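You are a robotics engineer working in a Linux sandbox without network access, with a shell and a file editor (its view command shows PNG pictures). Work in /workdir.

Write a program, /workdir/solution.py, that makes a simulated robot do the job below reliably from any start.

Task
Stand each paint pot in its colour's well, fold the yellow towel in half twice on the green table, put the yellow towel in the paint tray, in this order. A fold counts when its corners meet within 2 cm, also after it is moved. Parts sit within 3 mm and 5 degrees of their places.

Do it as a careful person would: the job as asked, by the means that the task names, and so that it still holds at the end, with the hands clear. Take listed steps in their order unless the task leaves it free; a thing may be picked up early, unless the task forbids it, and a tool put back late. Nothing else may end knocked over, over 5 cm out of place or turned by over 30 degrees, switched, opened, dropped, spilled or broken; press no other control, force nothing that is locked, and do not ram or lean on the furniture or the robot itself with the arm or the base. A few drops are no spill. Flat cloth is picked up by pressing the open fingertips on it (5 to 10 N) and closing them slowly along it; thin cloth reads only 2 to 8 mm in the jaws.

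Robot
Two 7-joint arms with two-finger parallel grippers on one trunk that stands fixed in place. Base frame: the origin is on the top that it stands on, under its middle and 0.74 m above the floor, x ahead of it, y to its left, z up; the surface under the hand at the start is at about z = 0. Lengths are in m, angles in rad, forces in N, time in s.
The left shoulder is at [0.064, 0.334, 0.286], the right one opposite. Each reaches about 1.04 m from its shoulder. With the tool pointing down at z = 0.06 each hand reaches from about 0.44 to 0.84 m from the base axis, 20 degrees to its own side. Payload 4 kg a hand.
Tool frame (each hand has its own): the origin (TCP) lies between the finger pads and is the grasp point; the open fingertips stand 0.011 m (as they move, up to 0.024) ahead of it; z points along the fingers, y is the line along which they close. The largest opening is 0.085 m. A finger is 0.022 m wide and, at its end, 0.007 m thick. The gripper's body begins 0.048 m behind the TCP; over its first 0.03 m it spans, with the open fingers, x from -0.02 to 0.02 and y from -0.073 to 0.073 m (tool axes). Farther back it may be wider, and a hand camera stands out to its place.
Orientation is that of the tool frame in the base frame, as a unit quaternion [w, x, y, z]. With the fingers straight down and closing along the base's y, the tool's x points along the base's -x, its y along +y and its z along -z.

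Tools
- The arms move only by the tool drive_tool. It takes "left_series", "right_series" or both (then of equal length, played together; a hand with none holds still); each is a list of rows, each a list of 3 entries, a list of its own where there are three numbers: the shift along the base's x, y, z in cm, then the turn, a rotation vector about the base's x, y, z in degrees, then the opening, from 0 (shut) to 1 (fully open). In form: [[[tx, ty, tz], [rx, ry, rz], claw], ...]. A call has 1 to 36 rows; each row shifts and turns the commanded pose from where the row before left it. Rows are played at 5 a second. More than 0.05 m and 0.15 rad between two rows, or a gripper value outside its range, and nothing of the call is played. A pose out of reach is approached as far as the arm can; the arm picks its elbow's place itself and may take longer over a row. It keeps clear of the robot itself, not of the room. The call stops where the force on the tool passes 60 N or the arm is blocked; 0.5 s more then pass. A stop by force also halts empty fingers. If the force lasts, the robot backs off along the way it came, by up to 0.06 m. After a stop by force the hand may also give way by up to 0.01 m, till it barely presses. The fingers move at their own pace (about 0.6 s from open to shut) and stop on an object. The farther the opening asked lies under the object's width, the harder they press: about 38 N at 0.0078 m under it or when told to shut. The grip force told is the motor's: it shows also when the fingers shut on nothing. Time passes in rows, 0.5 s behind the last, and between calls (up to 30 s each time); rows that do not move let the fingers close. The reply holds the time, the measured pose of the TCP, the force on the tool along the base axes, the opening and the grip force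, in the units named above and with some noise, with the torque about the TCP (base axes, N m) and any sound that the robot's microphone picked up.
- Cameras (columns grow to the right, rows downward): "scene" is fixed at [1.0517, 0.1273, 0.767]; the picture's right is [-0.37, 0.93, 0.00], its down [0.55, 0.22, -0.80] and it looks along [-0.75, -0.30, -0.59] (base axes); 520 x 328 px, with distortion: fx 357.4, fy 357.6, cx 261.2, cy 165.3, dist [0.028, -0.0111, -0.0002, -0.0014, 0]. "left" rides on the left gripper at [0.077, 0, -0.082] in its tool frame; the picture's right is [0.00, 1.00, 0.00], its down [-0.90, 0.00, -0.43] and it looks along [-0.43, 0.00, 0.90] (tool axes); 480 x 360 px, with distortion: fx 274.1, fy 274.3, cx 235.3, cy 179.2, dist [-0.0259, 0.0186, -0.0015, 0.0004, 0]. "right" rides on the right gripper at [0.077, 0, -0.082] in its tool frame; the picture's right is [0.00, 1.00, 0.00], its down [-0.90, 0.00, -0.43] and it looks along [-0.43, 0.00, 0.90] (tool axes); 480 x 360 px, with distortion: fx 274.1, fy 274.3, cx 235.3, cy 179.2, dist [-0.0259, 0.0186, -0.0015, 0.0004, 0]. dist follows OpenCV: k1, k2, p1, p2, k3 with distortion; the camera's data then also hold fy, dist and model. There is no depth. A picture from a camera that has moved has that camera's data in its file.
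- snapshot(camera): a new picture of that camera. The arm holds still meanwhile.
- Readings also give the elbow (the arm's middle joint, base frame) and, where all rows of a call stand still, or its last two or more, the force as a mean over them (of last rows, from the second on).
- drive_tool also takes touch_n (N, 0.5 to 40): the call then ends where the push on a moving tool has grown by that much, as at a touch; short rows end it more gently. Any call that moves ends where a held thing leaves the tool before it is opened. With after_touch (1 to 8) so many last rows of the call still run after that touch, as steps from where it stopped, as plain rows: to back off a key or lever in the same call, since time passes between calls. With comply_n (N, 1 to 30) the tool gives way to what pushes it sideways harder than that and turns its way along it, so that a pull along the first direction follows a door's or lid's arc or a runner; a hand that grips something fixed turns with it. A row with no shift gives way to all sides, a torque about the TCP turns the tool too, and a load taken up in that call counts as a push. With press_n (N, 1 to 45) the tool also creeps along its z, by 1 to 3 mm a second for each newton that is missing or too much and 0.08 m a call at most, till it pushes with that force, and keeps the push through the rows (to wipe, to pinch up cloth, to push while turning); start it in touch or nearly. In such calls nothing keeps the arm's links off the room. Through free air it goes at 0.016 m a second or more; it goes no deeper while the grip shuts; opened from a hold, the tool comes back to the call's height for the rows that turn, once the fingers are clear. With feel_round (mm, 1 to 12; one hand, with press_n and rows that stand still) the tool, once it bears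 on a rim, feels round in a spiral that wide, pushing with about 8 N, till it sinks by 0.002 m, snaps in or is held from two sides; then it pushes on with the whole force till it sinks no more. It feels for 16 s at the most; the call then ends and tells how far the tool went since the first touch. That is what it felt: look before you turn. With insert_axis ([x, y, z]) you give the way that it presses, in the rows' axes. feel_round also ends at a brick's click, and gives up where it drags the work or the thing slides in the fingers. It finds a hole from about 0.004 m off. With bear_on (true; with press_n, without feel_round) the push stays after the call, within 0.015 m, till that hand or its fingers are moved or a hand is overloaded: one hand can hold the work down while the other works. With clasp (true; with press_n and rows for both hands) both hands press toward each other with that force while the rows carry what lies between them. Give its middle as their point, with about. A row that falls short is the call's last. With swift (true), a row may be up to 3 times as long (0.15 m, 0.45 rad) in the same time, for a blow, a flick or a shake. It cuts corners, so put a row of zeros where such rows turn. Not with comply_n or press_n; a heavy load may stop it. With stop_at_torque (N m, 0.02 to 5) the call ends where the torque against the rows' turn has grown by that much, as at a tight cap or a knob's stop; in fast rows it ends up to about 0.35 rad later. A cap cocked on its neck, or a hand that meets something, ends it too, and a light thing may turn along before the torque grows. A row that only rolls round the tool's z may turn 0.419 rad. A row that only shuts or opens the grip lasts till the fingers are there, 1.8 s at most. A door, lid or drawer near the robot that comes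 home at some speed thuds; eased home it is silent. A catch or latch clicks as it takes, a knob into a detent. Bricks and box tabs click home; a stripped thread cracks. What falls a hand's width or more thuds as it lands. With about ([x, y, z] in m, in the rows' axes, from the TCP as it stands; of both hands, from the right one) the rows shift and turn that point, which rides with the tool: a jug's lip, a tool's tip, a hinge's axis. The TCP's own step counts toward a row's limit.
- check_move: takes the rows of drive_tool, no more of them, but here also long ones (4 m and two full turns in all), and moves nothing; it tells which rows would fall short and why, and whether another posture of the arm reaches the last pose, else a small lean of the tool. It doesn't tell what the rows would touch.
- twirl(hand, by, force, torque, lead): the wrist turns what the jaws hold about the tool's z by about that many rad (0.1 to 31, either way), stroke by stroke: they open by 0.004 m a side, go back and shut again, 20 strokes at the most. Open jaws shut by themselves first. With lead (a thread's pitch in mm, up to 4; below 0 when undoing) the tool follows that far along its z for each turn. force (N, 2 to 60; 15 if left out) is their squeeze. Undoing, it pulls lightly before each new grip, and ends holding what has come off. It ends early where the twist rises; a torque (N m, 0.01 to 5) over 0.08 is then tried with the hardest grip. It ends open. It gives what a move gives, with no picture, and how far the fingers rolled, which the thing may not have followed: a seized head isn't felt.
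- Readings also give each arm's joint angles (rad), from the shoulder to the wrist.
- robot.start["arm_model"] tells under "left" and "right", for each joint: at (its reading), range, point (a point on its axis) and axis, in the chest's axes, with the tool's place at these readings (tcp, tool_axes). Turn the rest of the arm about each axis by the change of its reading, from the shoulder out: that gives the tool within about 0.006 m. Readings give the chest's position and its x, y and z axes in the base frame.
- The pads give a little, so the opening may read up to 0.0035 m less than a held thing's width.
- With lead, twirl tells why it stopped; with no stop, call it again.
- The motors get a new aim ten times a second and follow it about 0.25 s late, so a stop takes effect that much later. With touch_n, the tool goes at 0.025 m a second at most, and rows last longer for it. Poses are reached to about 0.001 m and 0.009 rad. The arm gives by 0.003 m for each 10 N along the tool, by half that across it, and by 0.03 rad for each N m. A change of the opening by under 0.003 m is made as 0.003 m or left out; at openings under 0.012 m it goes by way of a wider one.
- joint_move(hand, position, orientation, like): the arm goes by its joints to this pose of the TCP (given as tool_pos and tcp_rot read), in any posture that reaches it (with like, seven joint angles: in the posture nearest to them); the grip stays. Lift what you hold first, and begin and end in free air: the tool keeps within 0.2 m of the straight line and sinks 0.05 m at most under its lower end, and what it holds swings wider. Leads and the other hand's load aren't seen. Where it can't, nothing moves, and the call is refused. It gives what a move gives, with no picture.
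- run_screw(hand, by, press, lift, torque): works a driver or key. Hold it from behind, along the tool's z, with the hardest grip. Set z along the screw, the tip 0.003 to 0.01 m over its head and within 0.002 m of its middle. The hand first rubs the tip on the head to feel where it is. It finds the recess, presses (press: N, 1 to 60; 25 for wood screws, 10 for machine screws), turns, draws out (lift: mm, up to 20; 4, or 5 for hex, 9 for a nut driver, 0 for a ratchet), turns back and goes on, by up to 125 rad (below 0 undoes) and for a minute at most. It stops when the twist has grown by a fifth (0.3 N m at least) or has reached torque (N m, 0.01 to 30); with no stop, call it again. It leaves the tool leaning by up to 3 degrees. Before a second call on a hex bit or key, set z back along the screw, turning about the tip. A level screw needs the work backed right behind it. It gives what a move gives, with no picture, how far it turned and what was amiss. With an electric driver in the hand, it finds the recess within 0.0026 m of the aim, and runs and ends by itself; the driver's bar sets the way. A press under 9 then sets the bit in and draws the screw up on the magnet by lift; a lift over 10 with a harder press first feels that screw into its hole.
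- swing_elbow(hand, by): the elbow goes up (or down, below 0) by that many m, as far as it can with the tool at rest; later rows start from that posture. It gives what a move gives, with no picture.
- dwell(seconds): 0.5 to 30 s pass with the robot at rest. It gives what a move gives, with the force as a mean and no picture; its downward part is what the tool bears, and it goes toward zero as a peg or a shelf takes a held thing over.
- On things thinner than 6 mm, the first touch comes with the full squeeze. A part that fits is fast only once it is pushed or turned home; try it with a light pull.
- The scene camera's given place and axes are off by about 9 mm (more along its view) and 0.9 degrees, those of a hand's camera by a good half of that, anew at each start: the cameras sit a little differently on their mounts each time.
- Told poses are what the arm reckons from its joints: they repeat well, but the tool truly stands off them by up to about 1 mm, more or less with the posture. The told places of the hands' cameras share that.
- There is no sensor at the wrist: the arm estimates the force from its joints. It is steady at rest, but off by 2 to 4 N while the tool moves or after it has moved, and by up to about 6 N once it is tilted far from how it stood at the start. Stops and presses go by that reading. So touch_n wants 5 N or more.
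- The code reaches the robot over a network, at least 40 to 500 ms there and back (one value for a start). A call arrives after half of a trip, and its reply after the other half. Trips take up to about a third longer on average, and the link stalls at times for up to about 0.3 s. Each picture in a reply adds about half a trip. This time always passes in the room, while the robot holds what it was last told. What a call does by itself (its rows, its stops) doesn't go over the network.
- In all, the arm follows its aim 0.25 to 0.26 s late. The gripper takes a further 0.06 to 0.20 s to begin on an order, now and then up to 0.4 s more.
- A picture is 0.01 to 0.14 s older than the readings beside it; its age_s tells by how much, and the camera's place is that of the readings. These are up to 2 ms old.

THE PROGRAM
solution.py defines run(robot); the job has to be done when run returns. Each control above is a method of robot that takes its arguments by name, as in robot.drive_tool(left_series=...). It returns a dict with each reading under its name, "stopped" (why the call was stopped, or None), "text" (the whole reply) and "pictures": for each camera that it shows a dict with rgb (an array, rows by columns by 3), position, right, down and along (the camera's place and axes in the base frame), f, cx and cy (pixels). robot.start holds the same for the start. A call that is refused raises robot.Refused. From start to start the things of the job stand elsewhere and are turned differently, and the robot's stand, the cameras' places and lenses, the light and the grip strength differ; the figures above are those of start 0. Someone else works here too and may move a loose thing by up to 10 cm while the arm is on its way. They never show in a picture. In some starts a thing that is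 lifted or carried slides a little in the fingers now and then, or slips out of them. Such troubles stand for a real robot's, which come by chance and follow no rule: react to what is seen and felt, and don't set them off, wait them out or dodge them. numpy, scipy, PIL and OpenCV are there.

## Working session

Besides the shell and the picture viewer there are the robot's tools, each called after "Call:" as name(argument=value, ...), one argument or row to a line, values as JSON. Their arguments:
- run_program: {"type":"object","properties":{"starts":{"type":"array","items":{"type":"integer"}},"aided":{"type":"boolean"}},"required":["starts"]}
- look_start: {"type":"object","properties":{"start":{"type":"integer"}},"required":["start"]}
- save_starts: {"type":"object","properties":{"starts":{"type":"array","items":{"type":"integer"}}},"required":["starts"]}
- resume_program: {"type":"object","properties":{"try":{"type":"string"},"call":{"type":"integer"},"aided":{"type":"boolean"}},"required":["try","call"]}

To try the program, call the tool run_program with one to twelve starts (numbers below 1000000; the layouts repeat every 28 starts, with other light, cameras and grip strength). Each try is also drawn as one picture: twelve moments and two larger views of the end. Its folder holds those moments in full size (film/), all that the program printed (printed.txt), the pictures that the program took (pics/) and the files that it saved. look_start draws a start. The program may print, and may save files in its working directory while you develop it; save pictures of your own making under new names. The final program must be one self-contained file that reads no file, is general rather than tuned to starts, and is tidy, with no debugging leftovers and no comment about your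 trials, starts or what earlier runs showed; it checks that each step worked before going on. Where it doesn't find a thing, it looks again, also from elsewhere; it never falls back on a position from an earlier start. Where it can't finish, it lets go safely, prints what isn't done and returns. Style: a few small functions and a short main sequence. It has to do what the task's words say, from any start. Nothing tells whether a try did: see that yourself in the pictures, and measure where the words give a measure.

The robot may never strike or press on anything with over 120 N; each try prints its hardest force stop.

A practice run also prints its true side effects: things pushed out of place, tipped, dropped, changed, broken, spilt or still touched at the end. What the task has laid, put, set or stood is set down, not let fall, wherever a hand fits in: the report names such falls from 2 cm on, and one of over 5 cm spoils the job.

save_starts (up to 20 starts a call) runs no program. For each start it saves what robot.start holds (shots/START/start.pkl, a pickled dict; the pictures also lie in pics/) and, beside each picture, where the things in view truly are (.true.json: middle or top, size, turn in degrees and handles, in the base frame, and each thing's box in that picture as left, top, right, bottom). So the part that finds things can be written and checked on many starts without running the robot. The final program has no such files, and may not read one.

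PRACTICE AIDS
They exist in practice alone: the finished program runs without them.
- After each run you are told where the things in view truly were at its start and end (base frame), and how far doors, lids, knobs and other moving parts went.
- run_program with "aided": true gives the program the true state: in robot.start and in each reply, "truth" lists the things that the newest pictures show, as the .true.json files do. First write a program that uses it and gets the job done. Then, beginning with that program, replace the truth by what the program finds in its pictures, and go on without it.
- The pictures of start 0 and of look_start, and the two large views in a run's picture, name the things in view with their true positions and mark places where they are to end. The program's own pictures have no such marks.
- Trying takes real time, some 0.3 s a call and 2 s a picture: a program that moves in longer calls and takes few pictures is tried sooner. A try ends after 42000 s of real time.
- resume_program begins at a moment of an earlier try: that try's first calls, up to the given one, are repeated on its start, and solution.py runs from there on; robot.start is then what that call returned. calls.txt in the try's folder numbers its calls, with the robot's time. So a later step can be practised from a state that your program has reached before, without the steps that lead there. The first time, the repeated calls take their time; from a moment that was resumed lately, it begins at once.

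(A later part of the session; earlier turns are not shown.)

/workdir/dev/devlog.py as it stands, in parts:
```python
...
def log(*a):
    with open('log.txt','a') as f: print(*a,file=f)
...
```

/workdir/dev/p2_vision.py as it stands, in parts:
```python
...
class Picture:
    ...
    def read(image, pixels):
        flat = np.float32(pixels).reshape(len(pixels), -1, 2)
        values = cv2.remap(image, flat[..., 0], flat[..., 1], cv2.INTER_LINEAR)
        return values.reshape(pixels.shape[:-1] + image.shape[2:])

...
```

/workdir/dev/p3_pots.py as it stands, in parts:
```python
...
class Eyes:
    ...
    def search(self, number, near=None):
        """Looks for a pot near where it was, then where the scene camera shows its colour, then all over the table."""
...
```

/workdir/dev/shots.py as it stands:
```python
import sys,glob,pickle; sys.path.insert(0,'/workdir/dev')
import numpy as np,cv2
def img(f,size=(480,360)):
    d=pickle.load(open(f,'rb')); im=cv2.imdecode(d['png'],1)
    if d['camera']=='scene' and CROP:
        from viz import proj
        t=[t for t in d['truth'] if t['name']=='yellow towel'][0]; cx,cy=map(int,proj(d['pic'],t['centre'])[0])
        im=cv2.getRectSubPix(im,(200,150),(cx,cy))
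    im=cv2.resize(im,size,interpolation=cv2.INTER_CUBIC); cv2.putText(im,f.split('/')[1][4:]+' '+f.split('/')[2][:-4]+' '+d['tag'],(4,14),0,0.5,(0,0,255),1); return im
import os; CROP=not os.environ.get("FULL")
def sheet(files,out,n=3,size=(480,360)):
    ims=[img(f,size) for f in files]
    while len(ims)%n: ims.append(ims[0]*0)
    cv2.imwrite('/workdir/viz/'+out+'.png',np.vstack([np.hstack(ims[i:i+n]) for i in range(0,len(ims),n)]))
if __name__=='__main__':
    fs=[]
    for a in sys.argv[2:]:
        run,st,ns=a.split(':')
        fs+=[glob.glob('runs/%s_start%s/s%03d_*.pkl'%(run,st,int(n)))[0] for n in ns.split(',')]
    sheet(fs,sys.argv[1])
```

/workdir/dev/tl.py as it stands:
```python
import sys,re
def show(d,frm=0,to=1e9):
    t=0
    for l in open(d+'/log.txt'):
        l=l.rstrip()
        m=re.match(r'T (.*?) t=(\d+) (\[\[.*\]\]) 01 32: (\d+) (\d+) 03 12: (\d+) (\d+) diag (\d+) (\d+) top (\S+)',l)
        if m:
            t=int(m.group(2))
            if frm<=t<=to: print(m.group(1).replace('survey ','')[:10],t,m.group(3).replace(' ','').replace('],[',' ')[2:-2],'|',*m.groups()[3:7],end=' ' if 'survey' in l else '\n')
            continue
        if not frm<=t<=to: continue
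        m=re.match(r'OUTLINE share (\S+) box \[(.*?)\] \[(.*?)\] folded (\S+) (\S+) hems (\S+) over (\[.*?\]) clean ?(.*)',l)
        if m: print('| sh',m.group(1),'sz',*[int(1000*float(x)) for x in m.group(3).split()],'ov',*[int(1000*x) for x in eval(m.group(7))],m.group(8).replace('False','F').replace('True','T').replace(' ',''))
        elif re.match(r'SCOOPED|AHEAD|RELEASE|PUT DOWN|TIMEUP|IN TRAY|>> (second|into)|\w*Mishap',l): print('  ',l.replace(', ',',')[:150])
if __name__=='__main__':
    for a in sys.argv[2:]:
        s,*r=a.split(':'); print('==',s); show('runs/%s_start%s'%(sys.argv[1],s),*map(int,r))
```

```bash
cd /workdir; for r in 019 020; do for d in runs/${r}_start*; do s=${d##*start}; python3 dev/tl.py $r $s | awk -v s="$r:$s" '/\| sh/{last=$0} /SCOOPED/{if(!f){split(last,a,"|"); printf "%s t=%s%s ov%s", s, $0~/x/?"":"", a[2], substr(a[3],index(a[3],"ov")+2); p=1}} /^hang/{if(p){split($0,b,"|"); print " -> t=" $2 b[2]; p=0}} />> second/{f=1}'; done; done | cut -c1-170
```

```text
019:57 t= 339 373 291 291  ov 9 15 [(-174,290,T)] -> t=448 397 396 292 270
019:57 t= 177 146 292 289  ov 15 15 [(0,294,T)] -> t=516 398 397 286 292
019:60 t= 352 392 283 294  ov 15 11 [(0,296,T),(-174,287,T)] -> t=490 397 396 286 288
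019:63 t= 366 346 260 292  ov 9 15 [(3,294,T),(-174,241,F)] -> t=442 397 384 277 286
019:68 t= 329 393 290 292  ov 15 17 [(0,296,T),(-168,294,T)] -> t=514 397 397 290 286
019:72 t= 379 294 296 194  ov 13 19 [(0,274,T),(-156,204,F)] -> t=520 394 398 285 276
019:73 t= 345 385 288 297  ov 9 13 [(0,296,T),(-171,287,T)] -> t=771 399 396 286 287
019:76 t= 335 298 279 293  ov 11 17 [(0,282,T),(177,276,F)] -> t=510 392 385 282 270
019:76 t= 198 193 282 285  ov 13 17 [(3,278,F),(-177,292,F)] -> t=578 395 383 275 289
019:76 t= 252 236 287 292  ov 15 13 [(0,296,T),(177,288,T)] -> t=635 394 395 289 286
019:78 t= 332 394 293 297  ov 15 15 [(0,298,T),(-168,294,T)] -> t=440 397 396 293 289
019:79 t= 329 292 294 293  ov 9 17 [(3,294,T),(174,291,T)] -> t=489 393 398 292 280
019:81 t= 367 386 286 295  ov 9 15 [(3,292,T),(-174,247,T)] -> t=604 396 396 287 287
019:82 t= 260 366 275 295  ov 11 13 [(0,298,T),(-156,274,F)] -> t=506 395 389 279 286
019:93 t= 320 304 289 222  ov 9 17 [(3,260,F),(-180,292,T)] -> t=570 395 397 256 218
019:93 t= 240 228 293 217  ov 15 15 [(0,294,T),(177,246,F)] -> t=625 397 395 285 293
020:112 t= 333 312 288 293  ov 9 15 [(0,296,F),(177,290,T)] -> t=430 397 397 290 286
020:115 t= 269 338 291 292  ov 11 17 [(0,292,T),(-165,289,T)] -> t=470 397 390 289 285
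020:117 t= 342 387 290 295  ov 9 21 [(3,300,F),(-168,290,T)] -> t=576 398 397 289 282
020:118 t= 268 381 294 296  ov 9 17 [(3,296,T),(-156,294,T)] -> t=858 396 399 290 289
020:120 t= 380 383 291 215  ov 11 19 [(3,238,F),(-180,258,T)] -> t=473 391 393 264 210
020:120 t= 168 171 222 202  ov 15 17 [(0,256,F)] -> t=534 391 397 217 245
020:120 t= 253 262 228 214  ov 15 19 [(0,234,F),(-177,252,F)] -> t=599 388 397 234 209
020:120 t= 200 215 223 203  ov 15 19 [(0,256,F)] -> t=656 389 396 219 200
020:120 t= 308 295 228 176  ov 15 17 [(0,232,F),(174,253,F)] -> t=714 389 398 238 174
020:126 t= 376 357 290 293  ov 9 15 [(3,298,T),(177,290,T)] -> t=789 389 397 282 268
020:139 t= 315 288 292 295  ov 9 15 [(0,296,T),(177,292,T)] -> t=800 397 385 284 283
020:57 t= 309 371 296 294  ov 11 15 [(-168,296,T)] -> t=495 399 394 292 287
020:93 t= 370 394 296 224  ov 11 17 [(3,260,F),(-171,295,T)] -> t=521 395 398 273 217
020:93 t= 249 229 293 217  ov 15 15 [(0,294,T),(177,250,F)] -> t=577 396 396 285 294
```

```bash
cd /workdir; grep -n 'snap\|^T survey' runs/020_start120/log.txt | sed -n '/survey pull/,$p' | cut -c1-60 | head -40; grep -n 'SLIDE\|^T survey\|OUTLINE\|stopped' runs/020_start118/log.txt | awk '/t=533/,/t=595/' | cut -c1-200
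```

```text
324:T survey pull_apart t=358 [[-310, -127, 1], [-100, 52, 1
340:[170] snap left draw_over_edge
341:[171] snap right draw_over_edge
342:T survey draw_over_edge t=375 [[-300, -124, 1], [-3, -57
358:[178] snap left haul_in
359:[179] snap right haul_in
360:T survey haul_in t=386 [[-360, -167, 1], [7, -86, 1], [7
375:[186] snap left haul_in
376:[187] snap right haul_in
377:T survey haul_in t=397 [[-372, -187, 1], [-69, -98, 1], 
393:[194] snap left offer_hem
394:[195] snap right offer_hem
395:T survey offer_hem t=408 [[-339, -150, 1], [4, -104, -31
407:[200] snap scene release
415:[204] snap left scoop
416:[205] snap right scoop
417:T survey scoop t=431 [[-339, -150, 1], [15, -111, -25], 
434:[212] snap left haul_in
435:[213] snap right haul_in
436:T survey haul_in t=442 [[-362, -175, 1], [-45, -98, 1], 
452:[220] snap left offer_hem
453:[221] snap right offer_hem
454:T survey offer_hem t=452 [[-357, -176, 1], [15, -98, -2]
465:[226] snap left scooped
466:[227] snap right scooped
472:[230] snap scene hang
486:[236] snap scene release
494:[240] snap left scoop
495:[241] snap right scoop
496:T survey scoop t=502 [[-71, -124, 7], [-234, -96, 31], [
514:[248] snap left offer_hem
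515:[249] snap right offer_hem
516:T survey offer_hem t=513 [[14, -93, 7], [-151, -78, 32],
527:[254] snap left scooped
528:[255] snap right scooped
534:[258] snap scene hang
548:[264] snap scene release
556:[269] snap left scoop
557:[270] snap right scoop
558:T survey scoop t=563 [[-294, -101, 1], [-45, -92, 1], [-
619:T survey offer_hem t=533 [[-345, -189, 2], [19, -147, -6], [10, 147, -8], [-377, 98, 1]] 01 32: 367 391 03 12: 288 294 diag 489 466 top 0.017
620:OUTLINE share 0.94 box [-0.169 -0.02   6.53 ] [0.393 0.301] folded False False hems -22 over [0.007, 0.021] clean [(3, 298, True), (-174, 287, True)]
632:SLIDE True [[[-0.035, 0.129, 0.0], [-0.115, 0.129, 0.0]], [[-0.035, -0.129, 0.0], [-0.115, -0.129, 0.0]]]
637:T survey haul_in t=543 [[-356, -190, 2], [-54, -147, 2], [-61, 149, 1], [-377, 98, 1]] 01 32: 305 320 03 12: 289 296 diag 450 405 top 0.031
638:OUTLINE share 0.79 box [-0.207 -0.021  5.711] [0.328 0.316] folded False False hems -22 over [-0.059, -0.049] clean [(6, 214, True), (-174, 289, True)]
649:SLIDE True [[[-0.124, 0.124, 0.0], [-0.054, 0.123, -0.71]], [[-0.122, -0.078, 0.0], [-0.054, -0.079, -0.71]]]
654:T survey haul_in t=555 [[-308, -204, 2], [12, -134, -62], [11, 155, -14], [-362, 82, 1]] 01 32: 333 380 03 12: 291 293 diag 480 436 top 0.015
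655:OUTLINE share 0.88 box [-0.152 -0.025 10.521] [0.378 0.298] folded False False hems -23 over [0.009, 0.009] clean [(-168, 289, True)]
667:SLIDE True [[[-0.035, 0.134, 0.0], [-0.115, 0.13, 0.0]], [[-0.035, -0.126, 0.0], [-0.115, -0.13, 0.0]]]
672:T survey haul_in t=566 [[-315, -206, 2], [-12, -140, 2], [-52, 152, 1], [-362, 81, 1]] 01 32: 310 318 03 12: 291 294 diag 444 414 top 0.037
673:OUTLINE share 0.79 box [-0.182 -0.026 11.165] [0.328 0.306] folded False False hems -23 over [-0.045, -0.009] clean [(9, 287, True), (-171, 290, True)]
684:SLIDE True [[[-0.112, 0.121, 0.0], [-0.056, 0.124, -6.833]], [[-0.084, -0.114, 0.0], [-0.056, -0.112, -6.833]]]
689:T survey haul_in t=575 [[-315, -205, 2], [7, -149, 2], [6, 147, -1], [-362, 81, 1]] 01 32: 327 374 03 12: 290 296 diag 477 435 top 0.035
690:OUTLINE share 0.88 box [-0.155 -0.025 10.03 ] [0.378 0.305] folded False False hems -29 over [0.007, 0.013] clean [(3, 292, True), (-171, 290, True)]
702:SLIDE True [[[-0.035, 0.128, 0.0], [-0.115, 0.129, 0.0]], [[-0.035, -0.13, 0.0], [-0.115, -0.129, 0.0]]]
707:T survey haul_in t=585 [[-316, -206, 2], [-62, -145, 2], [-66, 150, 1], [-365, 80, 1]] 01 32: 261 307 03 12: 291 295 diag 436 377 top 0.033
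708:OUTLINE share 0.72 box [-0.191 -0.025 10.62 ] [0.312 0.317] folded False False hems -29 over [-0.063, -0.057] clean [(3, 264, True), (-171, 289, True)]
719:SLIDE True [[[-0.128, 0.123, 0.0], [-0.061, 0.118, 1.878]], [[-0.134, -0.073, 0.0], [-0.061, -0.079, 1.878]]]
724:T survey haul_in t=595 [[-236, -238, 2], [8, -101, -115], [12, 173, -15], [-345, 33, 1]] 01 32: 304 383 03 12: 292 291 diag 480 395 top 0.012
```

```bash
cd /workdir; python3 dev/shots.py a120 020:120:178,179,186,187,220,221,230,240,241; grep -n 'snap' runs/020_start118/log.txt | awk -F: '$1>600 && $1<730' | cut -c1-40
```

```text
617:[298] snap left offer_hem
618:[299] snap right offer_hem
635:[306] snap left haul_in
636:[307] snap right haul_in
652:[315] snap left haul_in
653:[316] snap right haul_in
670:[323] snap left haul_in
671:[324] snap right haul_in
687:[331] snap left haul_in
688:[332] snap right haul_in
705:[339] snap left haul_in
706:[340] snap right haul_in
722:[347] snap left haul_in
723:[348] snap right haul_in
```

View /workdir/viz/a120.png

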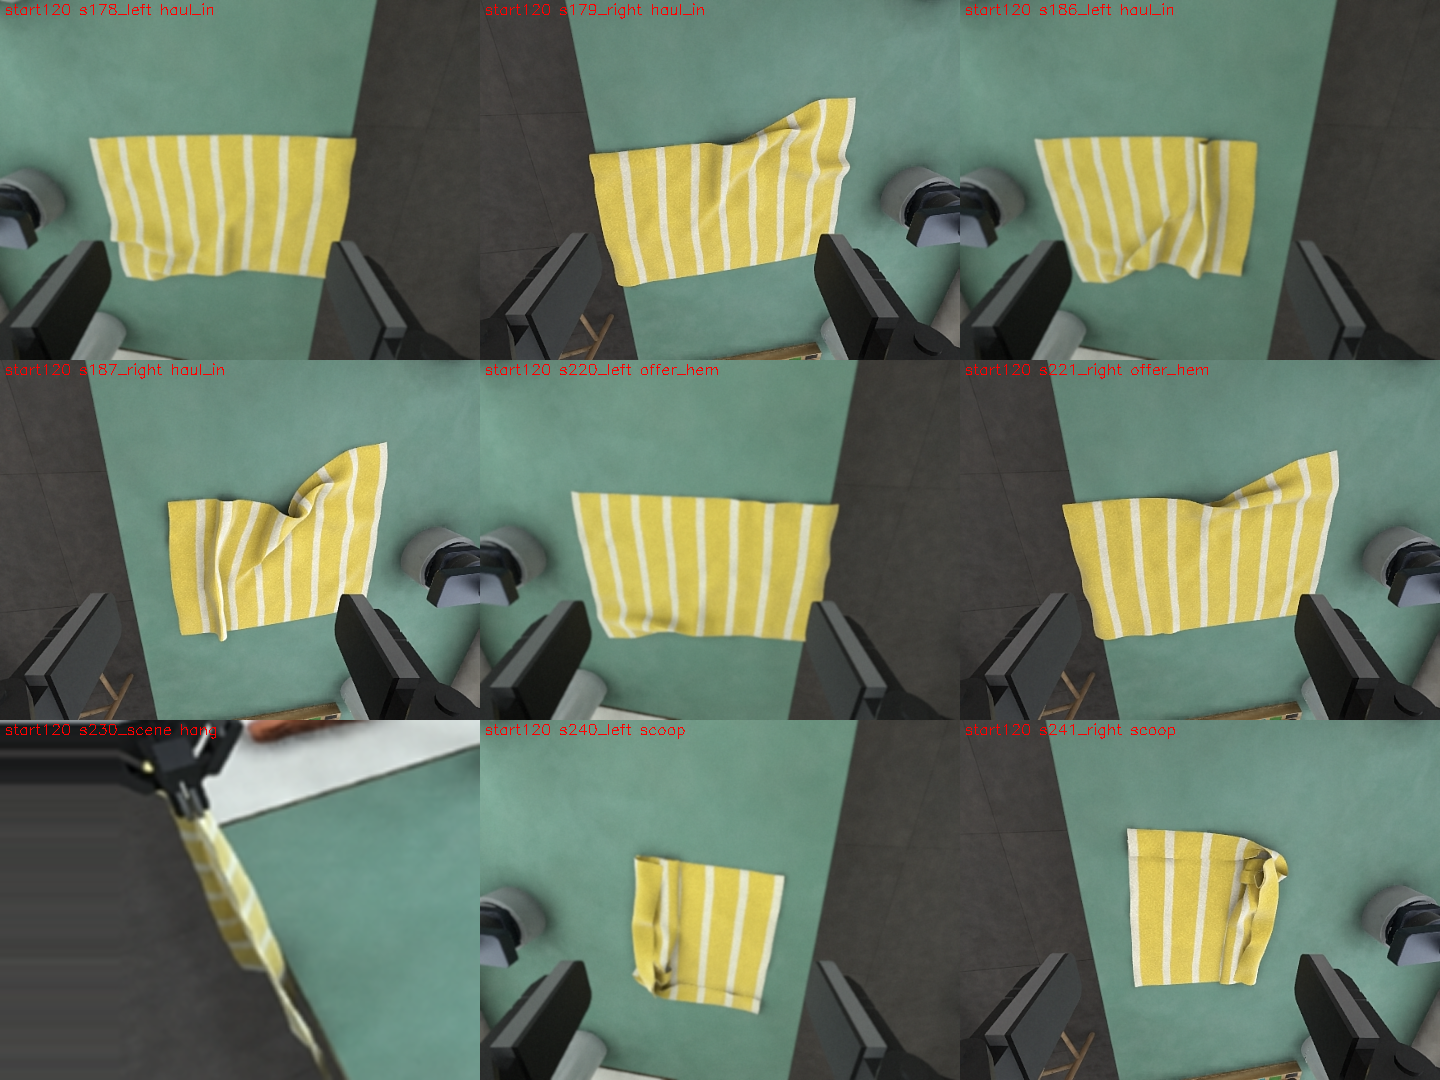

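```bash
cd /workdir; python3 dev/tl.py 020 126:0:790 139:0:800 117:0:580 | cut -c1-170; python3 dev/tl.py 019 73:0:770 81:0:604 | cut -c1-170
```

```text
== 126
 546 -224,-214,1 -156,-90,1 -225,28,1 -289,-132,1 | 141 173 104 137 | sh 0.19 sz 163 231 ov -121 -159 []
pull_apart 558 -273,-249,1 -61,-83,1 -35,148,1 -319,10,1 | 270 316 263 232 | sh 0.59 sz 413 266 ov -11 -97 [(-171,265,F)]
draw_over_ 574 -289,-214,2 10,-178,-99 3,114,-75 -310,73,1 | 318 325 288 293 | sh 0.77 sz 327 300 ov 7 3 [(-177,290,T)]
haul_in 586 -296,-220,2 14,-124,-54 4,164,-1 -372,57,1 | 329 391 288 293 | sh 0.89 sz 397 303 ov 9 5 [(-165,292,T)]
haul_in 598 -301,-222,2 -21,-141,1 -76,150,1 -375,56,1 | 291 314 288 295 | sh 0.76 sz 318 308 ov -65 -23 [(9,263,T),(-165,292,T)]
offer_hem 609 -295,-168,2 2,-149,-97 -1,144,-84 -300,120,1 | 314 312 288 293 | sh 0.75 sz 309 306 ov 7 1 [(0,296,F),(-180,290,T)]
haul_in 622 -303,-181,2 17,-144,-4 8,151,-14 -337,104,1 | 321 349 287 295 | sh 0.83 sz 347 309 ov 7 13 [(0,288,F),(-174,289,T)]
haul_in 632 -303,-181,2 -63,-145,1 -62,151,1 -337,104,1 | 242 279 287 296 | sh 0.66 sz 281 312 ov -59 -59 [(-3,250,T),(-174,289,T)]
haul_in 642 -264,-204,4 12,-129,-47 3,161,0 -332,77,1 | 290 346 290 294 | sh 0.79 sz 349 304 ov 7 3 [(-168,292,T)]
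haul_in 652 -274,-205,2 -27,-143,1 -73,149,1 -333,80,1 | 254 269 291 295 | sh 0.66 sz 279 309 ov -65 -29 [(6,233,T),(-168,292,T)]
haul_in 663 -281,-154,3 10,-149,1 9,144,-13 -267,134,1 | 291 277 288 293 | sh 0.70 sz 297 303 ov 7 11 [(0,296,T),(177,292,T)]
haul_in 673 -302,-176,2 -60,-146,1 -57,148,1 -324,112,1 | 243 270 289 294 | sh 0.65 sz 272 315 ov -55 -57 [(-3,244,T),(-177,292,T)]
haul_in 684 -277,-166,3 21,-132,-28 -15,155,1 -275,124,1 | 302 262 290 291 | sh 0.71 sz 302 311 ov -7 7 [(-180,290,T)]
haul_in 695 -300,-171,2 -42,-115,1 -89,176,1 -337,118,1 | 264 255 291 294 | sh 0.66 sz 286 301 ov -81 -43 [(9,289,T),(-174,293,T)]
haul_in 705 -311,-106,3 -4,-146,1 10,147,-13 -236,173,1 | 309 248 290 294 | sh 0.71 sz 315 305 ov 7 3 [(-3,238,T),(165,293,T)]
haul_in 716 -348,-120,2 -61,-149,1 -63,147,1 -263,160,1 | 288 200 292 295 | sh 0.63 sz 290 306 ov -59 -59 [(0,292,T),(162,293,T)]
haul_in 717 -348,-120,2 -61,-149,1 -63,147,1 -263,160,1 | 288 200 292 295 | sh 0.63 sz 290 306 ov -59 -59 [(0,292,T),(162,294,T)]
pull_apart 729 -398,-140,3 -26,-267,1 10,10,-60 -303,137,1 | 393 343 293 286 | sh 0.95 sz 397 303 ov 11 -15 [(162,266,T)]
draw_over_ 744 -374,-194,5 18,-223,-6 7,70,-32 -349,96,1 | 393 358 291 294 | sh 0.95 sz 393 303 ov 9 15 [(174,293,T)]
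haul_in 756 -363,-197,2 -49,-146,1 -44,150,1 -358,95,1 | 317 319 292 296 | sh 0.78 sz 334 343 ov -41 -47 [(-3,278,T),(-180,292,T)]
offer_hem 768 -355,-179,2 20,-144,-5 8,149,-2 -347,111,1 | 376 357 290 293 | sh 0.89 sz 385 313 ov 9 15 [(3,298,T),(177,290,T)]
   SCOOPED [-1,-1] [0.013 0.013] [([0.005,0.12,0.006],0.0021),([0.005,-0.114,0.007],0.0027)]
scooped 783 -351,-180,2 17,-120,31 9,146,16 -347,111,1 | 373 358 291 267
hang 789 19,-169,-44 35,-124,342 35,143,325 30,112,-71 | 389 397 282 268
   AHEAD [[-0.047,0.123],[-0.063,-0.177]] 0.006 tips [[-0.125,0.117,0.085],[-0.125,-0.117,0.084]]
== 139
 679 -316,-128,1 -212,-38,1 -249,96,1 -389,-52,1 | 138 204 105 139 | sh 0.20 sz 218 171 ov -213 -235 []
pull_apart 691 -244,-195,1 -92,-4,2 -43,149,1 -312,44,1 | 244 289 248 161 | sh 0.46 sz 333 263 ov -7 7 []
draw_over_ 707 -220,-220,2 5,-93,-148 0,185,-51 -313,58,1 | 299 342 293 294 | sh 0.72 sz 338 299 ov 7 5 [(-162,292,T)]
haul_in 719 -257,-243,2 8,-109,-81 -7,172,1 -366,28,1 | 308 387 292 293 | sh 0.85 sz 391 300 ov 7 7 [(-159,291,T)]
haul_in 730 -261,-244,1 6,-124,1 -85,158,1 -367,28,1 | 293 311 292 296 | sh 0.74 sz 328 299 ov -69 5 [(15,232,T),(-159,291,T)]
offer_hem 740 -281,-186,1 14,-144,-2 6,152,-2 -306,105,1 | 298 316 292 296 | sh 0.74 sz 334 299 ov 9 15 [(0,298,T),(-174,291,T)]
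haul_in 751 -297,-202,2 -53,-145,1 -65,151,1 -347,85,1 | 251 290 291 296 | sh 0.68 sz 294 313 ov -59 -49 [(0,246,T),(-171,291,T)]
haul_in 761 -292,-161,2 13,-150,-1 10,144,-14 -276,130,1 | 305 287 291 294 | sh 0.71 sz 312 297 ov 7 15 [(177,292,T)]
haul_in 771 -310,-193,2 -51,-144,1 -62,152,1 -347,97,1 | 264 290 292 296 | sh 0.70 sz 301 308 ov -55 -47 [(0,254,T),(-174,289,T)]
haul_in 781 -302,-159,2 13,-148,-1 6,147,-3 -282,132,1 | 315 288 292 295 | sh 0.74 sz 317 303 ov 9 15 [(0,296,T),(177,292,T)]
   SCOOPED [-1,-1] [0.013 0.013] [([0.005,0.118,0.007],0.002),([0.006,-0.117,0.007],0.002)]
scooped 794 -302,-159,2 11,-143,18 -4,138,9 -282,132,1 | 314 278 292 282
hang 800 51,-163,-68 34,-144,328 27,138,311 78,120,-70 | 397 385 284 283
   AHEAD [[-0.031,0.143],[-0.029,-0.155]] 0.003 tips [[-0.125,0.118,0.085],[-0.124,-0.118,0.084]]
== 117
 413 -227,-140,1 -160,-7,1 -246,124,1 -334,-53,1 | 149 199 139 157 | sh 0.25 sz 214 207 ov -133 -161 []
pull_apart 426 -283,-261,2 -114,-43,2 -35,145,1 -362,20,1 | 275 350 291 205 | sh 0.61 sz 387 295 ov -13 -127 [(-162,289,T)]
draw_over_ 444 -307,-214,1 17,-181,-78 13,106,-61 -326,77,1 | 335 346 291 288 | sh 0.83 sz 335 303 ov 5 11 [(3,287,F),(-174,291,T)]
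haul_in 455 -305,-219,1 9,-137,1 -15,158,1 -388,57,1 | 325 387 289 296 | sh 0.91 sz 389 315 ov -11 13 [(9,236,T),(-162,292,T)]
haul_in 465 -301,-219,1 -64,-95,1 -81,186,1 -388,57,1 | 267 333 290 281 | sh 0.72 sz 335 326 ov -77 -61 [(-162,293,T)]
pull_apart 477 -394,-133,2 -29,-259,1 20,18,-40 -316,131,1 | 386 357 275 284 | sh 0.92 sz 406 297 ov 15 -19 [(165,263,F)]
draw_over_ 493 -374,-202,1 -25,-251,1 15,41,-7 -354,90,1 | 353 373 292 294 | sh 0.93 sz 386 303 ov 9 -17 [(-9,248,T),(174,208,T)]
haul_in 504 -374,-202,1 -57,-185,1 -61,86,1 -355,90,1 | 317 294 292 271 | sh 0.75 sz 317 308 ov -63 -61 [(177,290,T)]
pull_apart 517 -324,-268,1 -24,-166,1 -29,127,1 -400,14,1 | 316 388 293 293 | sh 0.89 sz 396 303 ov -23 -19 [(-165,294,T)]
draw_over_ 534 -346,-212,1 25,-194,-33 15,96,-27 -356,80,1 | 373 372 292 290 | sh 0.93 sz 372 304 ov 9 15 [(0,300,F),(-177,292,T)]
haul_in 545 -340,-213,1 -31,-141,1 -47,155,1 -369,76,1 | 318 332 291 296 | sh 0.81 sz 345 327 ov -43 -27 [(0,212,T),(-174,291,T)]
offer_hem 556 -320,-202,1 17,-144,-1 12,151,-11 -368,84,1 | 342 387 290 295 | sh 0.90 sz 384 306 ov 9 21 [(3,300,F),(-168,290,T)]
   SCOOPED [-1,-1] [0.013 0.017] [([0.005,0.118,0.009],0.0019),([0.004,-0.119,0.008],0.0019)]
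scooped 570 -320,-198,1 11,-139,23 16,143,30 -360,91,1 | 338 381 291 281
hang 576 10,-141,-66 35,-139,331 34,143,339 31,148,-58 | 398 397 289 282
   AHEAD [[-0.055,0.161],[-0.041,-0.141]] 0.004 tips [[-0.125,0.118,0.085],[-0.126,-0.118,0.085]]
== 73
 462 -313,-96,1 -234,21,1 -303,149,1 -389,-25,1 | 141 194 104 146 | sh 0.23 sz 185 219 ov -203 -241 []
pull_apart 478 -354,-283,2 -177,-78,1 -56,90,1 -387,8,1 | 271 340 293 206 | sh 0.54 sz 386 293 ov -41 -43 [(-174,289,T)]
draw_over_ 496 -308,-212,1 -1,-191,-71 2,99,-66 -323,79,1 | 316 332 291 290 | sh 0.78 sz 330 298 ov 5 7 [(0,288,F),(-177,288,T)]
haul_in 509 -313,-215,1 3,-111,1 -10,148,1 -389,66,1 | 333 388 291 259 | sh 0.87 sz 388 300 ov -7 7 [(3,278,F),(-165,292,T)]
haul_in 523 -312,-215,1 -65,-73,1 -74,169,17 -389,66,1 | 285 332 292 243 | sh 0.67 sz 335 313 ov -73 -61 [(-165,290,T)]
pull_apart 538 -388,-134,1 -24,-242,1 11,-4,-46 -303,136,1 | 380 348 283 245 | sh 0.85 sz 396 290 ov 11 -19 [(162,267,F)]
draw_over_ 556 -378,-199,1 9,-243,1 17,49,-34 -346,91,1 | 389 367 292 294 | sh 0.95 sz 396 301 ov 11 13 [(174,289,T)]
haul_in 569 -358,-200,1 -68,-144,1 -38,150,1 -398,86,1 | 295 366 289 295 | sh 0.81 sz 381 302 ov -39 -61 [(-3,246,T),(-171,287,T)]
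offer_hem 582 -351,-179,1 13,-147,-3 11,146,-8 -378,109,1 | 365 391 289 293 | sh 0.93 sz 390 299 ov 7 15 [(0,296,T),(-174,287,T)]
haul_in 594 -362,-180,1 -53,-143,1 -61,152,1 -378,109,1 | 311 320 289 295 | sh 0.79 sz 331 311 ov -57 -49 [(3,266,T),(-177,288,T)]
haul_in 606 -348,-176,1 20,-144,-19 10,147,-13 -368,113,1 | 370 380 290 291 | sh 0.92 sz 382 298 ov 7 15 [(3,294,F),(-177,288,T)]
haul_in 618 -357,-177,1 -44,-143,1 -59,151,1 -368,113,1 | 315 311 290 294 | sh 0.79 sz 335 305 ov -53 -41 [(6,241,T),(-177,290,T)]
haul_in 629 -349,-176,1 20,-143,-12 10,149,-8 -368,113,1 | 371 380 290 292 | sh 0.92 sz 385 298 ov 7 17 [(3,296,T),(-177,288,T)]
haul_in 642 -354,-177,1 -44,-143,1 -62,152,1 -368,113,1 | 312 308 290 296 | sh 0.78 sz 327 306 ov -57 -43 [(6,247,T),(-177,288,T)]
haul_in 653 -335,-135,1 5,-143,-48 5,146,-42 -297,152,1 | 344 305 289 289 | sh 0.78 sz 338 301 ov 7 5 [(171,287,T)]
haul_in 666 -364,-165,1 -33,-146,1 -35,150,1 -360,126,1 | 332 326 291 296 | sh 0.83 sz 352 302 ov -31 -29 [(3,246,T),(-180,288,T)]
haul_in 678 -361,-165,1 14,-145,-4 10,148,-6 -361,125,1 | 376 372 290 293 | sh 0.92 sz 386 298 ov 7 15 [(0,296,T),(-180,288,T)]
haul_in 690 -362,-165,1 -55,-142,1 -62,153,1 -362,125,1 | 308 301 290 295 | sh 0.77 sz 327 305 ov -57 -51 [(3,244,T),(-180,288,T)]
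haul_in 692 -362,-165,1 -55,-142,1 -62,153,1 -362,125,1 | 308 301 290 295 | sh 0.77 sz 329 303 ov -57 -51 [(3,248,T),(-180,288,T)]
pull_apart 707 -323,-269,2 -20,-163,1 -33,132,1 -402,12,1 | 321 387 292 295 | sh 0.86 sz 399 300 ov -25 -19 [(3,294,T),(-165,291,T)]
draw_over_ 725 -345,-211,2 4,-191,-48 11,102,-30 -356,79,1 | 353 369 290 294 | sh 0.90 sz 367 299 ov 7 5 [(0,296,T),(-177,288,T)]
haul_in 737 -344,-211,1 -32,-144,1 -46,153,1 -357,79,1 | 319 320 290 297 | sh 0.79 sz 333 339 ov -39 -29 [(3,294,T),(-177,288,T)]
offer_hem 748 -328,-207,2 12,-148,-2 9,149,-5 -369,78,1 | 345 385 288 297 | sh 0.88 sz 392 302 ov 9 13 [(0,296,T),(-171,287,T)]
   SCOOPED [-1,-1] [0.013 0.013] [([0.005,0.117,0.007],0.0017),([0.005,-0.117,0.006],0.0017)]
scooped 763 -328,-207,2 12,-143,20 11,144,19 -370,78,1 | 346 387 288 287
== 81
 345 -180,-192,1 -125,-61,1 -217,54,1 -295,-126,1 | 142 196 133 147 | sh 0.23 sz 188 219 ov -103 -119 []
pull_apart 359 -281,-255,1 -72,-73,2 -35,147,1 -341,-31,1 | 277 355 232 223 | sh 0.58 sz 436 242 ov -7 -109 []
draw_over_ 375 -276,-216,1 15,-159,-106 -5,130,-62 -313,56,1 | 315 324 275 293 | sh 0.75 sz 328 295 ov 5 7 [(-171,273,F)]
haul_in 387 -298,-224,1 14,-113,-60 -10,170,1 -374,42,1 | 337 387 277 290 | sh 0.90 sz 395 299 ov 1 7 [(-165,279,F)]
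haul_in 400 -305,-230,1 -15,-121,2 -80,165,1 -388,36,1 | 310 335 279 293 | sh 0.80 sz 340 309 ov -73 -17 [(15,280,T),(-162,279,F)]
offer_hem 412 -312,-187,1 12,-147,1 13,147,-15 -331,93,1 | 326 349 281 294 | sh 0.82 sz 361 299 ov 9 15 [(-177,282,F)]
haul_in 424 -318,-189,1 -62,-146,2 -46,148,1 -335,93,1 | 260 294 282 294 | sh 0.70 sz 298 322 ov -45 -55 [(-6,233,T),(-177,282,F)]
haul_in 436 -290,-168,1 10,-148,1 4,144,-30 -273,113,1 | 301 280 282 294 | sh 0.70 sz 311 309 ov 5 15 [(177,278,F)]
haul_in 450 -308,-179,1 -58,-146,2 -46,149,1 -305,106,1 | 252 263 285 295 | sh 0.66 sz 272 328 ov -41 -51 [(-6,219,T),(-180,286,T)]
haul_in 462 -239,-200,1 14,-149,-1 7,143,-28 -261,88,1 | 258 275 289 293 | sh 0.65 sz 274 325 ov 5 15 [(-177,288,T)]
haul_in 475 -297,-200,1 -59,-148,2 -46,147,1 -314,86,1 | 244 275 286 295 | sh 0.66 sz 279 334 ov -43 -53 [(-6,217,T),(-177,286,T)]
haul_in 488 -227,-210,1 15,-148,-4 7,145,-28 -256,78,1 | 250 274 289 294 | sh 0.64 sz 276 330 ov 7 15 [(-174,287,T)]
haul_in 499 -299,-205,1 -60,-148,2 -47,148,1 -314,81,1 | 246 275 286 296 | sh 0.66 sz 278 341 ov -45 -55 [(0,234,T),(-177,284,T)]
haul_in 512 -227,-220,1 15,-149,-3 9,147,-9 -288,60,1 | 252 311 287 296 | sh 0.69 sz 310 318 ov 7 15 [(0,238,F),(-168,288,T)]
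haul_in 524 -290,-216,1 -59,-147,2 -63,149,1 -321,68,1 | 241 271 286 296 | sh 0.65 sz 273 341 ov -59 -55 [(3,234,T),(-174,285,T)]
haul_in 529 -290,-216,1 -59,-147,2 -63,149,1 -321,68,1 | 241 271 286 296 | sh 0.65 sz 275 339 ov -59 -53 [(0,256,T),(-174,285,T)]
pull_apart 542 -396,-133,2 -27,-271,2 12,9,-50 -305,133,1 | 394 343 281 287 | sh 0.93 sz 405 296 ov 11 -15 [(162,271,F)]
draw_over_ 558 -396,-194,2 -8,-239,2 15,54,-14 -363,92,1 | 391 379 288 294 | sh 0.98 sz 399 300 ov 9 -3 [(-6,225,T),(174,285,T)]
haul_in 570 -387,-198,1 -76,-170,2 -61,124,1 -363,92,1 | 312 304 291 294 | sh 0.76 sz 326 324 ov -61 -75 [(-3,294,T),(177,266,T)]
offer_hem 582 -353,-180,1 13,-151,1 11,144,-7 -373,105,1 | 367 386 286 295 | sh 0.94 sz 392 301 ov 9 15 [(3,292,T),(-174,247,T)]
   SCOOPED [-1,-1] [0.013 0.013] [([0.005,0.114,0.007],0.0019),([0.005,-0.118,0.007],0.0015)]
scooped 597 -353,-180,1 11,-148,17 12,140,21 -373,105,1 | 366 387 286 288
hang 604 4,-146,-69 36,-145,326 35,142,329 28,140,-67 | 396 396 287 287
   AHEAD [[-0.041,0.145],[-0.037,-0.151]] 0.006 tips [[-0.125,0.115,0.086],[-0.126,-0.117,0.086]]
```

```bash
cd /workdir; python3 dev/shots.py a118 020:118:298,299,307,331,332,339,340,347,348
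```

```text
(no output)
```

View /workdir/viz/a118.png

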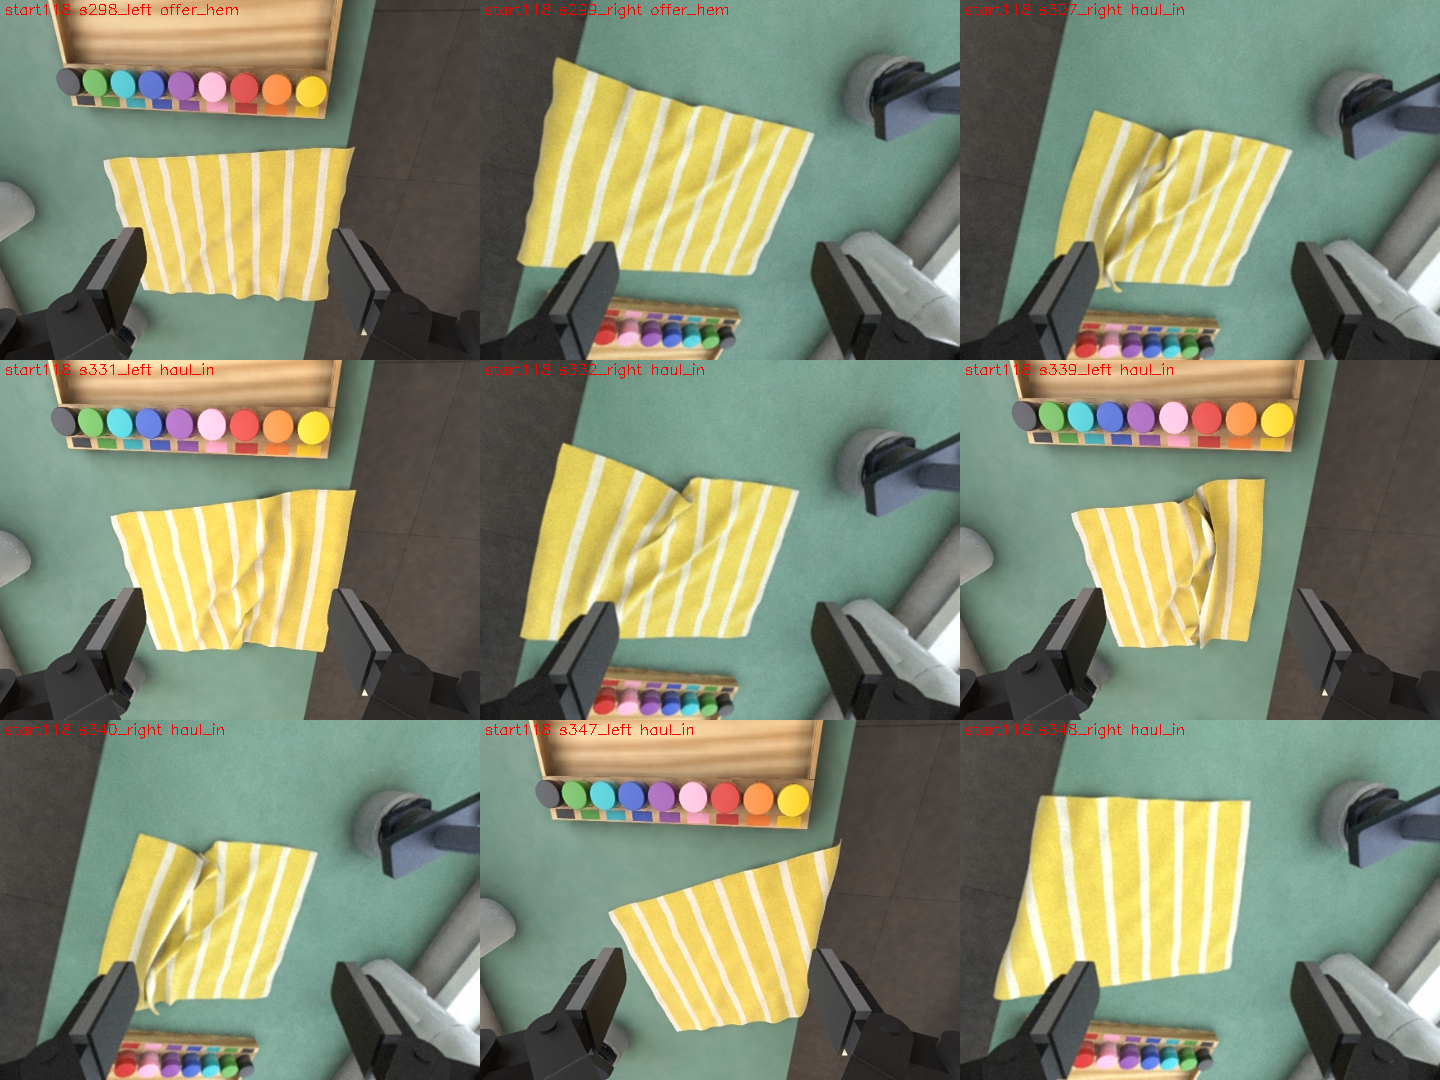

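```bash
cd /workdir; python3 - <<'E'
import glob,re
import numpy as np
for d in sorted(glob.glob('runs/01[6789]_start*')+glob.glob('runs/020_start*')):
    try: L=open(d+'/log.txt').read().splitlines()
    except: continue
    prev=None;conf=None
    for i,l in enumerate(L):
        if 'left the tool' in l and not any('BENCH' in x for x in L[:i]):
            m=re.search(r'(\d+) (\{.*?\})? \[(.*?)\] F.*row (\d+)',l)
            pre=[x for x in L[:i] if re.match(r'\[\d+\] t=',x)][-1]
            p0=re.search(r'\[(-?\d\S*, -?\d\S*, -?\d\S*)\] F',pre).group(1)
            mv=next((x for x in L[i:] if x.startswith('MOVED')),'')
            mm=re.search(r'MOVED (\w+) \w+ (\[.*\]|None)',mv)
            p0=np.array(eval(p0)); p1=np.array(eval(m.group(3)))
            e=np.array(mm.group(2)[1:-1].split(),float) if mm and mm.group(2)!='None' else None
            print(d[5:].replace('_start',':'),mm and mm.group(1)[:4],'row',m.group(4),'/',m.group(1),(1000*p0).astype(int),(1000*p1).astype(int),None if e is None else ((1000*e[:3]).astype(int),int(e[3]),'d0 %d d1 %d'%(1000*np.linalg.norm(e[:2]-p0[:2]),1000*np.linalg.norm(e[:2]-p1[:2]))))
E
```

```text
016:24 blue row 3 / 3 [ -70 -170   30] [ -66 -171   92] (array([ -68, -171,   17]), 89, 'd0 2 d1 1')
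016:24 purp row 3 / 3 [ 325 -306   26] [ 325 -305   91] (array([ 317, -320,   24]), 0, 'd0 16 d1 16')
016:24 red row 17 / 19 [ 168 -108   52] [417 375 118] (array([434, 340,  17]), 89, 'd0 521 d1 38')
016:5 oran row 6 / 19 [ 349 -535   51] [ 430 -447  118] (array([ 381, -503,   24]), 0, 'd0 45 d1 74')
016:6 oran row 8 / 18 [112  56  51] [229 107 118] (array([143, 109,  17]), 89, 'd0 60 d1 86')
016:6 purp row 16 / 16 [527 183  66] [  93 -122   81] (array([ 96, -73,  17]), 89, 'd0 502 d1 49')
017:29 gree row 13 / 26 [162   0  77] [ 473 -253  114] (array([ 493, -215,   16]), 90, 'd0 393 d1 42')
017:31 blac row 21 / 27 [  61 -600   51] [ 358 -119  118] (array([ 343, -153,   17]), 89, 'd0 529 d1 36')
017:31 blac row 4 / 35 [ 325 -139   30] [ 332 -138  109] (array([ 347, -154,   24]), 0, 'd0 25 d1 21')
017:31 gree row 16 / 16 [ 336 -403   52] [173  63 118] (array([140,  63,  30]), 55, 'd0 506 d1 33')
017:31 gree row 5 / 14 [ 10 124  52] [ 48 116 119] (array([77, 94, 17]), 89, 'd0 73 d1 35')
017:31 blac row 20 / 22 [ 343 -162   33] [ 367 -174   88] (array([ 356, -165,   17]), 89, 'd0 13 d1 15')
017:52 pink row 8 / 22 [ 109 -136   51] [311  -9 118] (array([241, -71,  24]), 0, 'd0 147 d1 93')
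017:52 yell row 9 / 18 [ 83 -35  51] [329  61 118] (array([249,  53,  17]), 89, 'd0 187 d1 81')
017:99 pink row 30 / 32 [  31 -433   49] [393 -37 117] (array([487, -22,  17]), 89, 'd0 614 d1 95')
018:32 teal row 17 / 17 [ 444 -514   52] [221  57 118] (array([288,  27,  50]), 0, 'd0 563 d1 72')
018:45 blue row 14 / 22 [ 212 -551   52] [ 413 -244  118] (array([ 366, -299,   17]), 89, 'd0 295 d1 72')
018:48 red row 13 / 24 [ 199 -634   51] [ 470 -385  118] (array([ 419, -470,   17]), 89, 'd0 274 d1 98')
019:72 pink row 12 / 16 [ 382 -458   52] [ 428 -105  118] (array([ 445, -184,   24]), 0, 'd0 281 d1 79')
019:73 blue row 14 / 22 [ 214 -551   51] [ 416 -254  118] (array([ 371, -293,   17]), 89, 'd0 301 d1 59')
019:76 blac row 4 / 25 [ 140 -620   52] [ 183 -610  118] (array([ 137, -621,   24]), 0, 'd0 3 d1 47')
019:76 pink row 14 / 21 [ 253 -546   51] [ 449 -237  119] (array([ 435, -317,   24]), 0, 'd0 293 d1 80')
019:79 oran row 13 / 13 [375  36  52] [408 447 118] (array([432, 305,  17]), 89, 'd0 274 d1 144')
019:93 blue row 22 / 25 [ 152 -704   51] [363 -28 119] (array([386, -53,  17]), 89, 'd0 692 d1 33')
020:117 pink row 18 / 28 [  62 -531   51] [ 421 -357  117] (array([ 435, -424,   17]), 89, 'd0 387 d1 68')
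020:126 gree row 22 / 23 [ 188 -587   51] [254  17 118] (array([260, -69,  17]), 89, 'd0 523 d1 86')
020:131 blac row 6 / 23 [426 -27  50] [462 113 117] None
020:136 purp row 5 / 30 [ 329 -347   53] [ 408 -262  117] (array([ 327, -378,   17]), 89, 'd0 30 d1 141')
020:93 blue row 23 / 25 [ 154 -705   52] [341  -3 118] (array([391, -61,  24]), 0, 'd0 687 d1 75')
```

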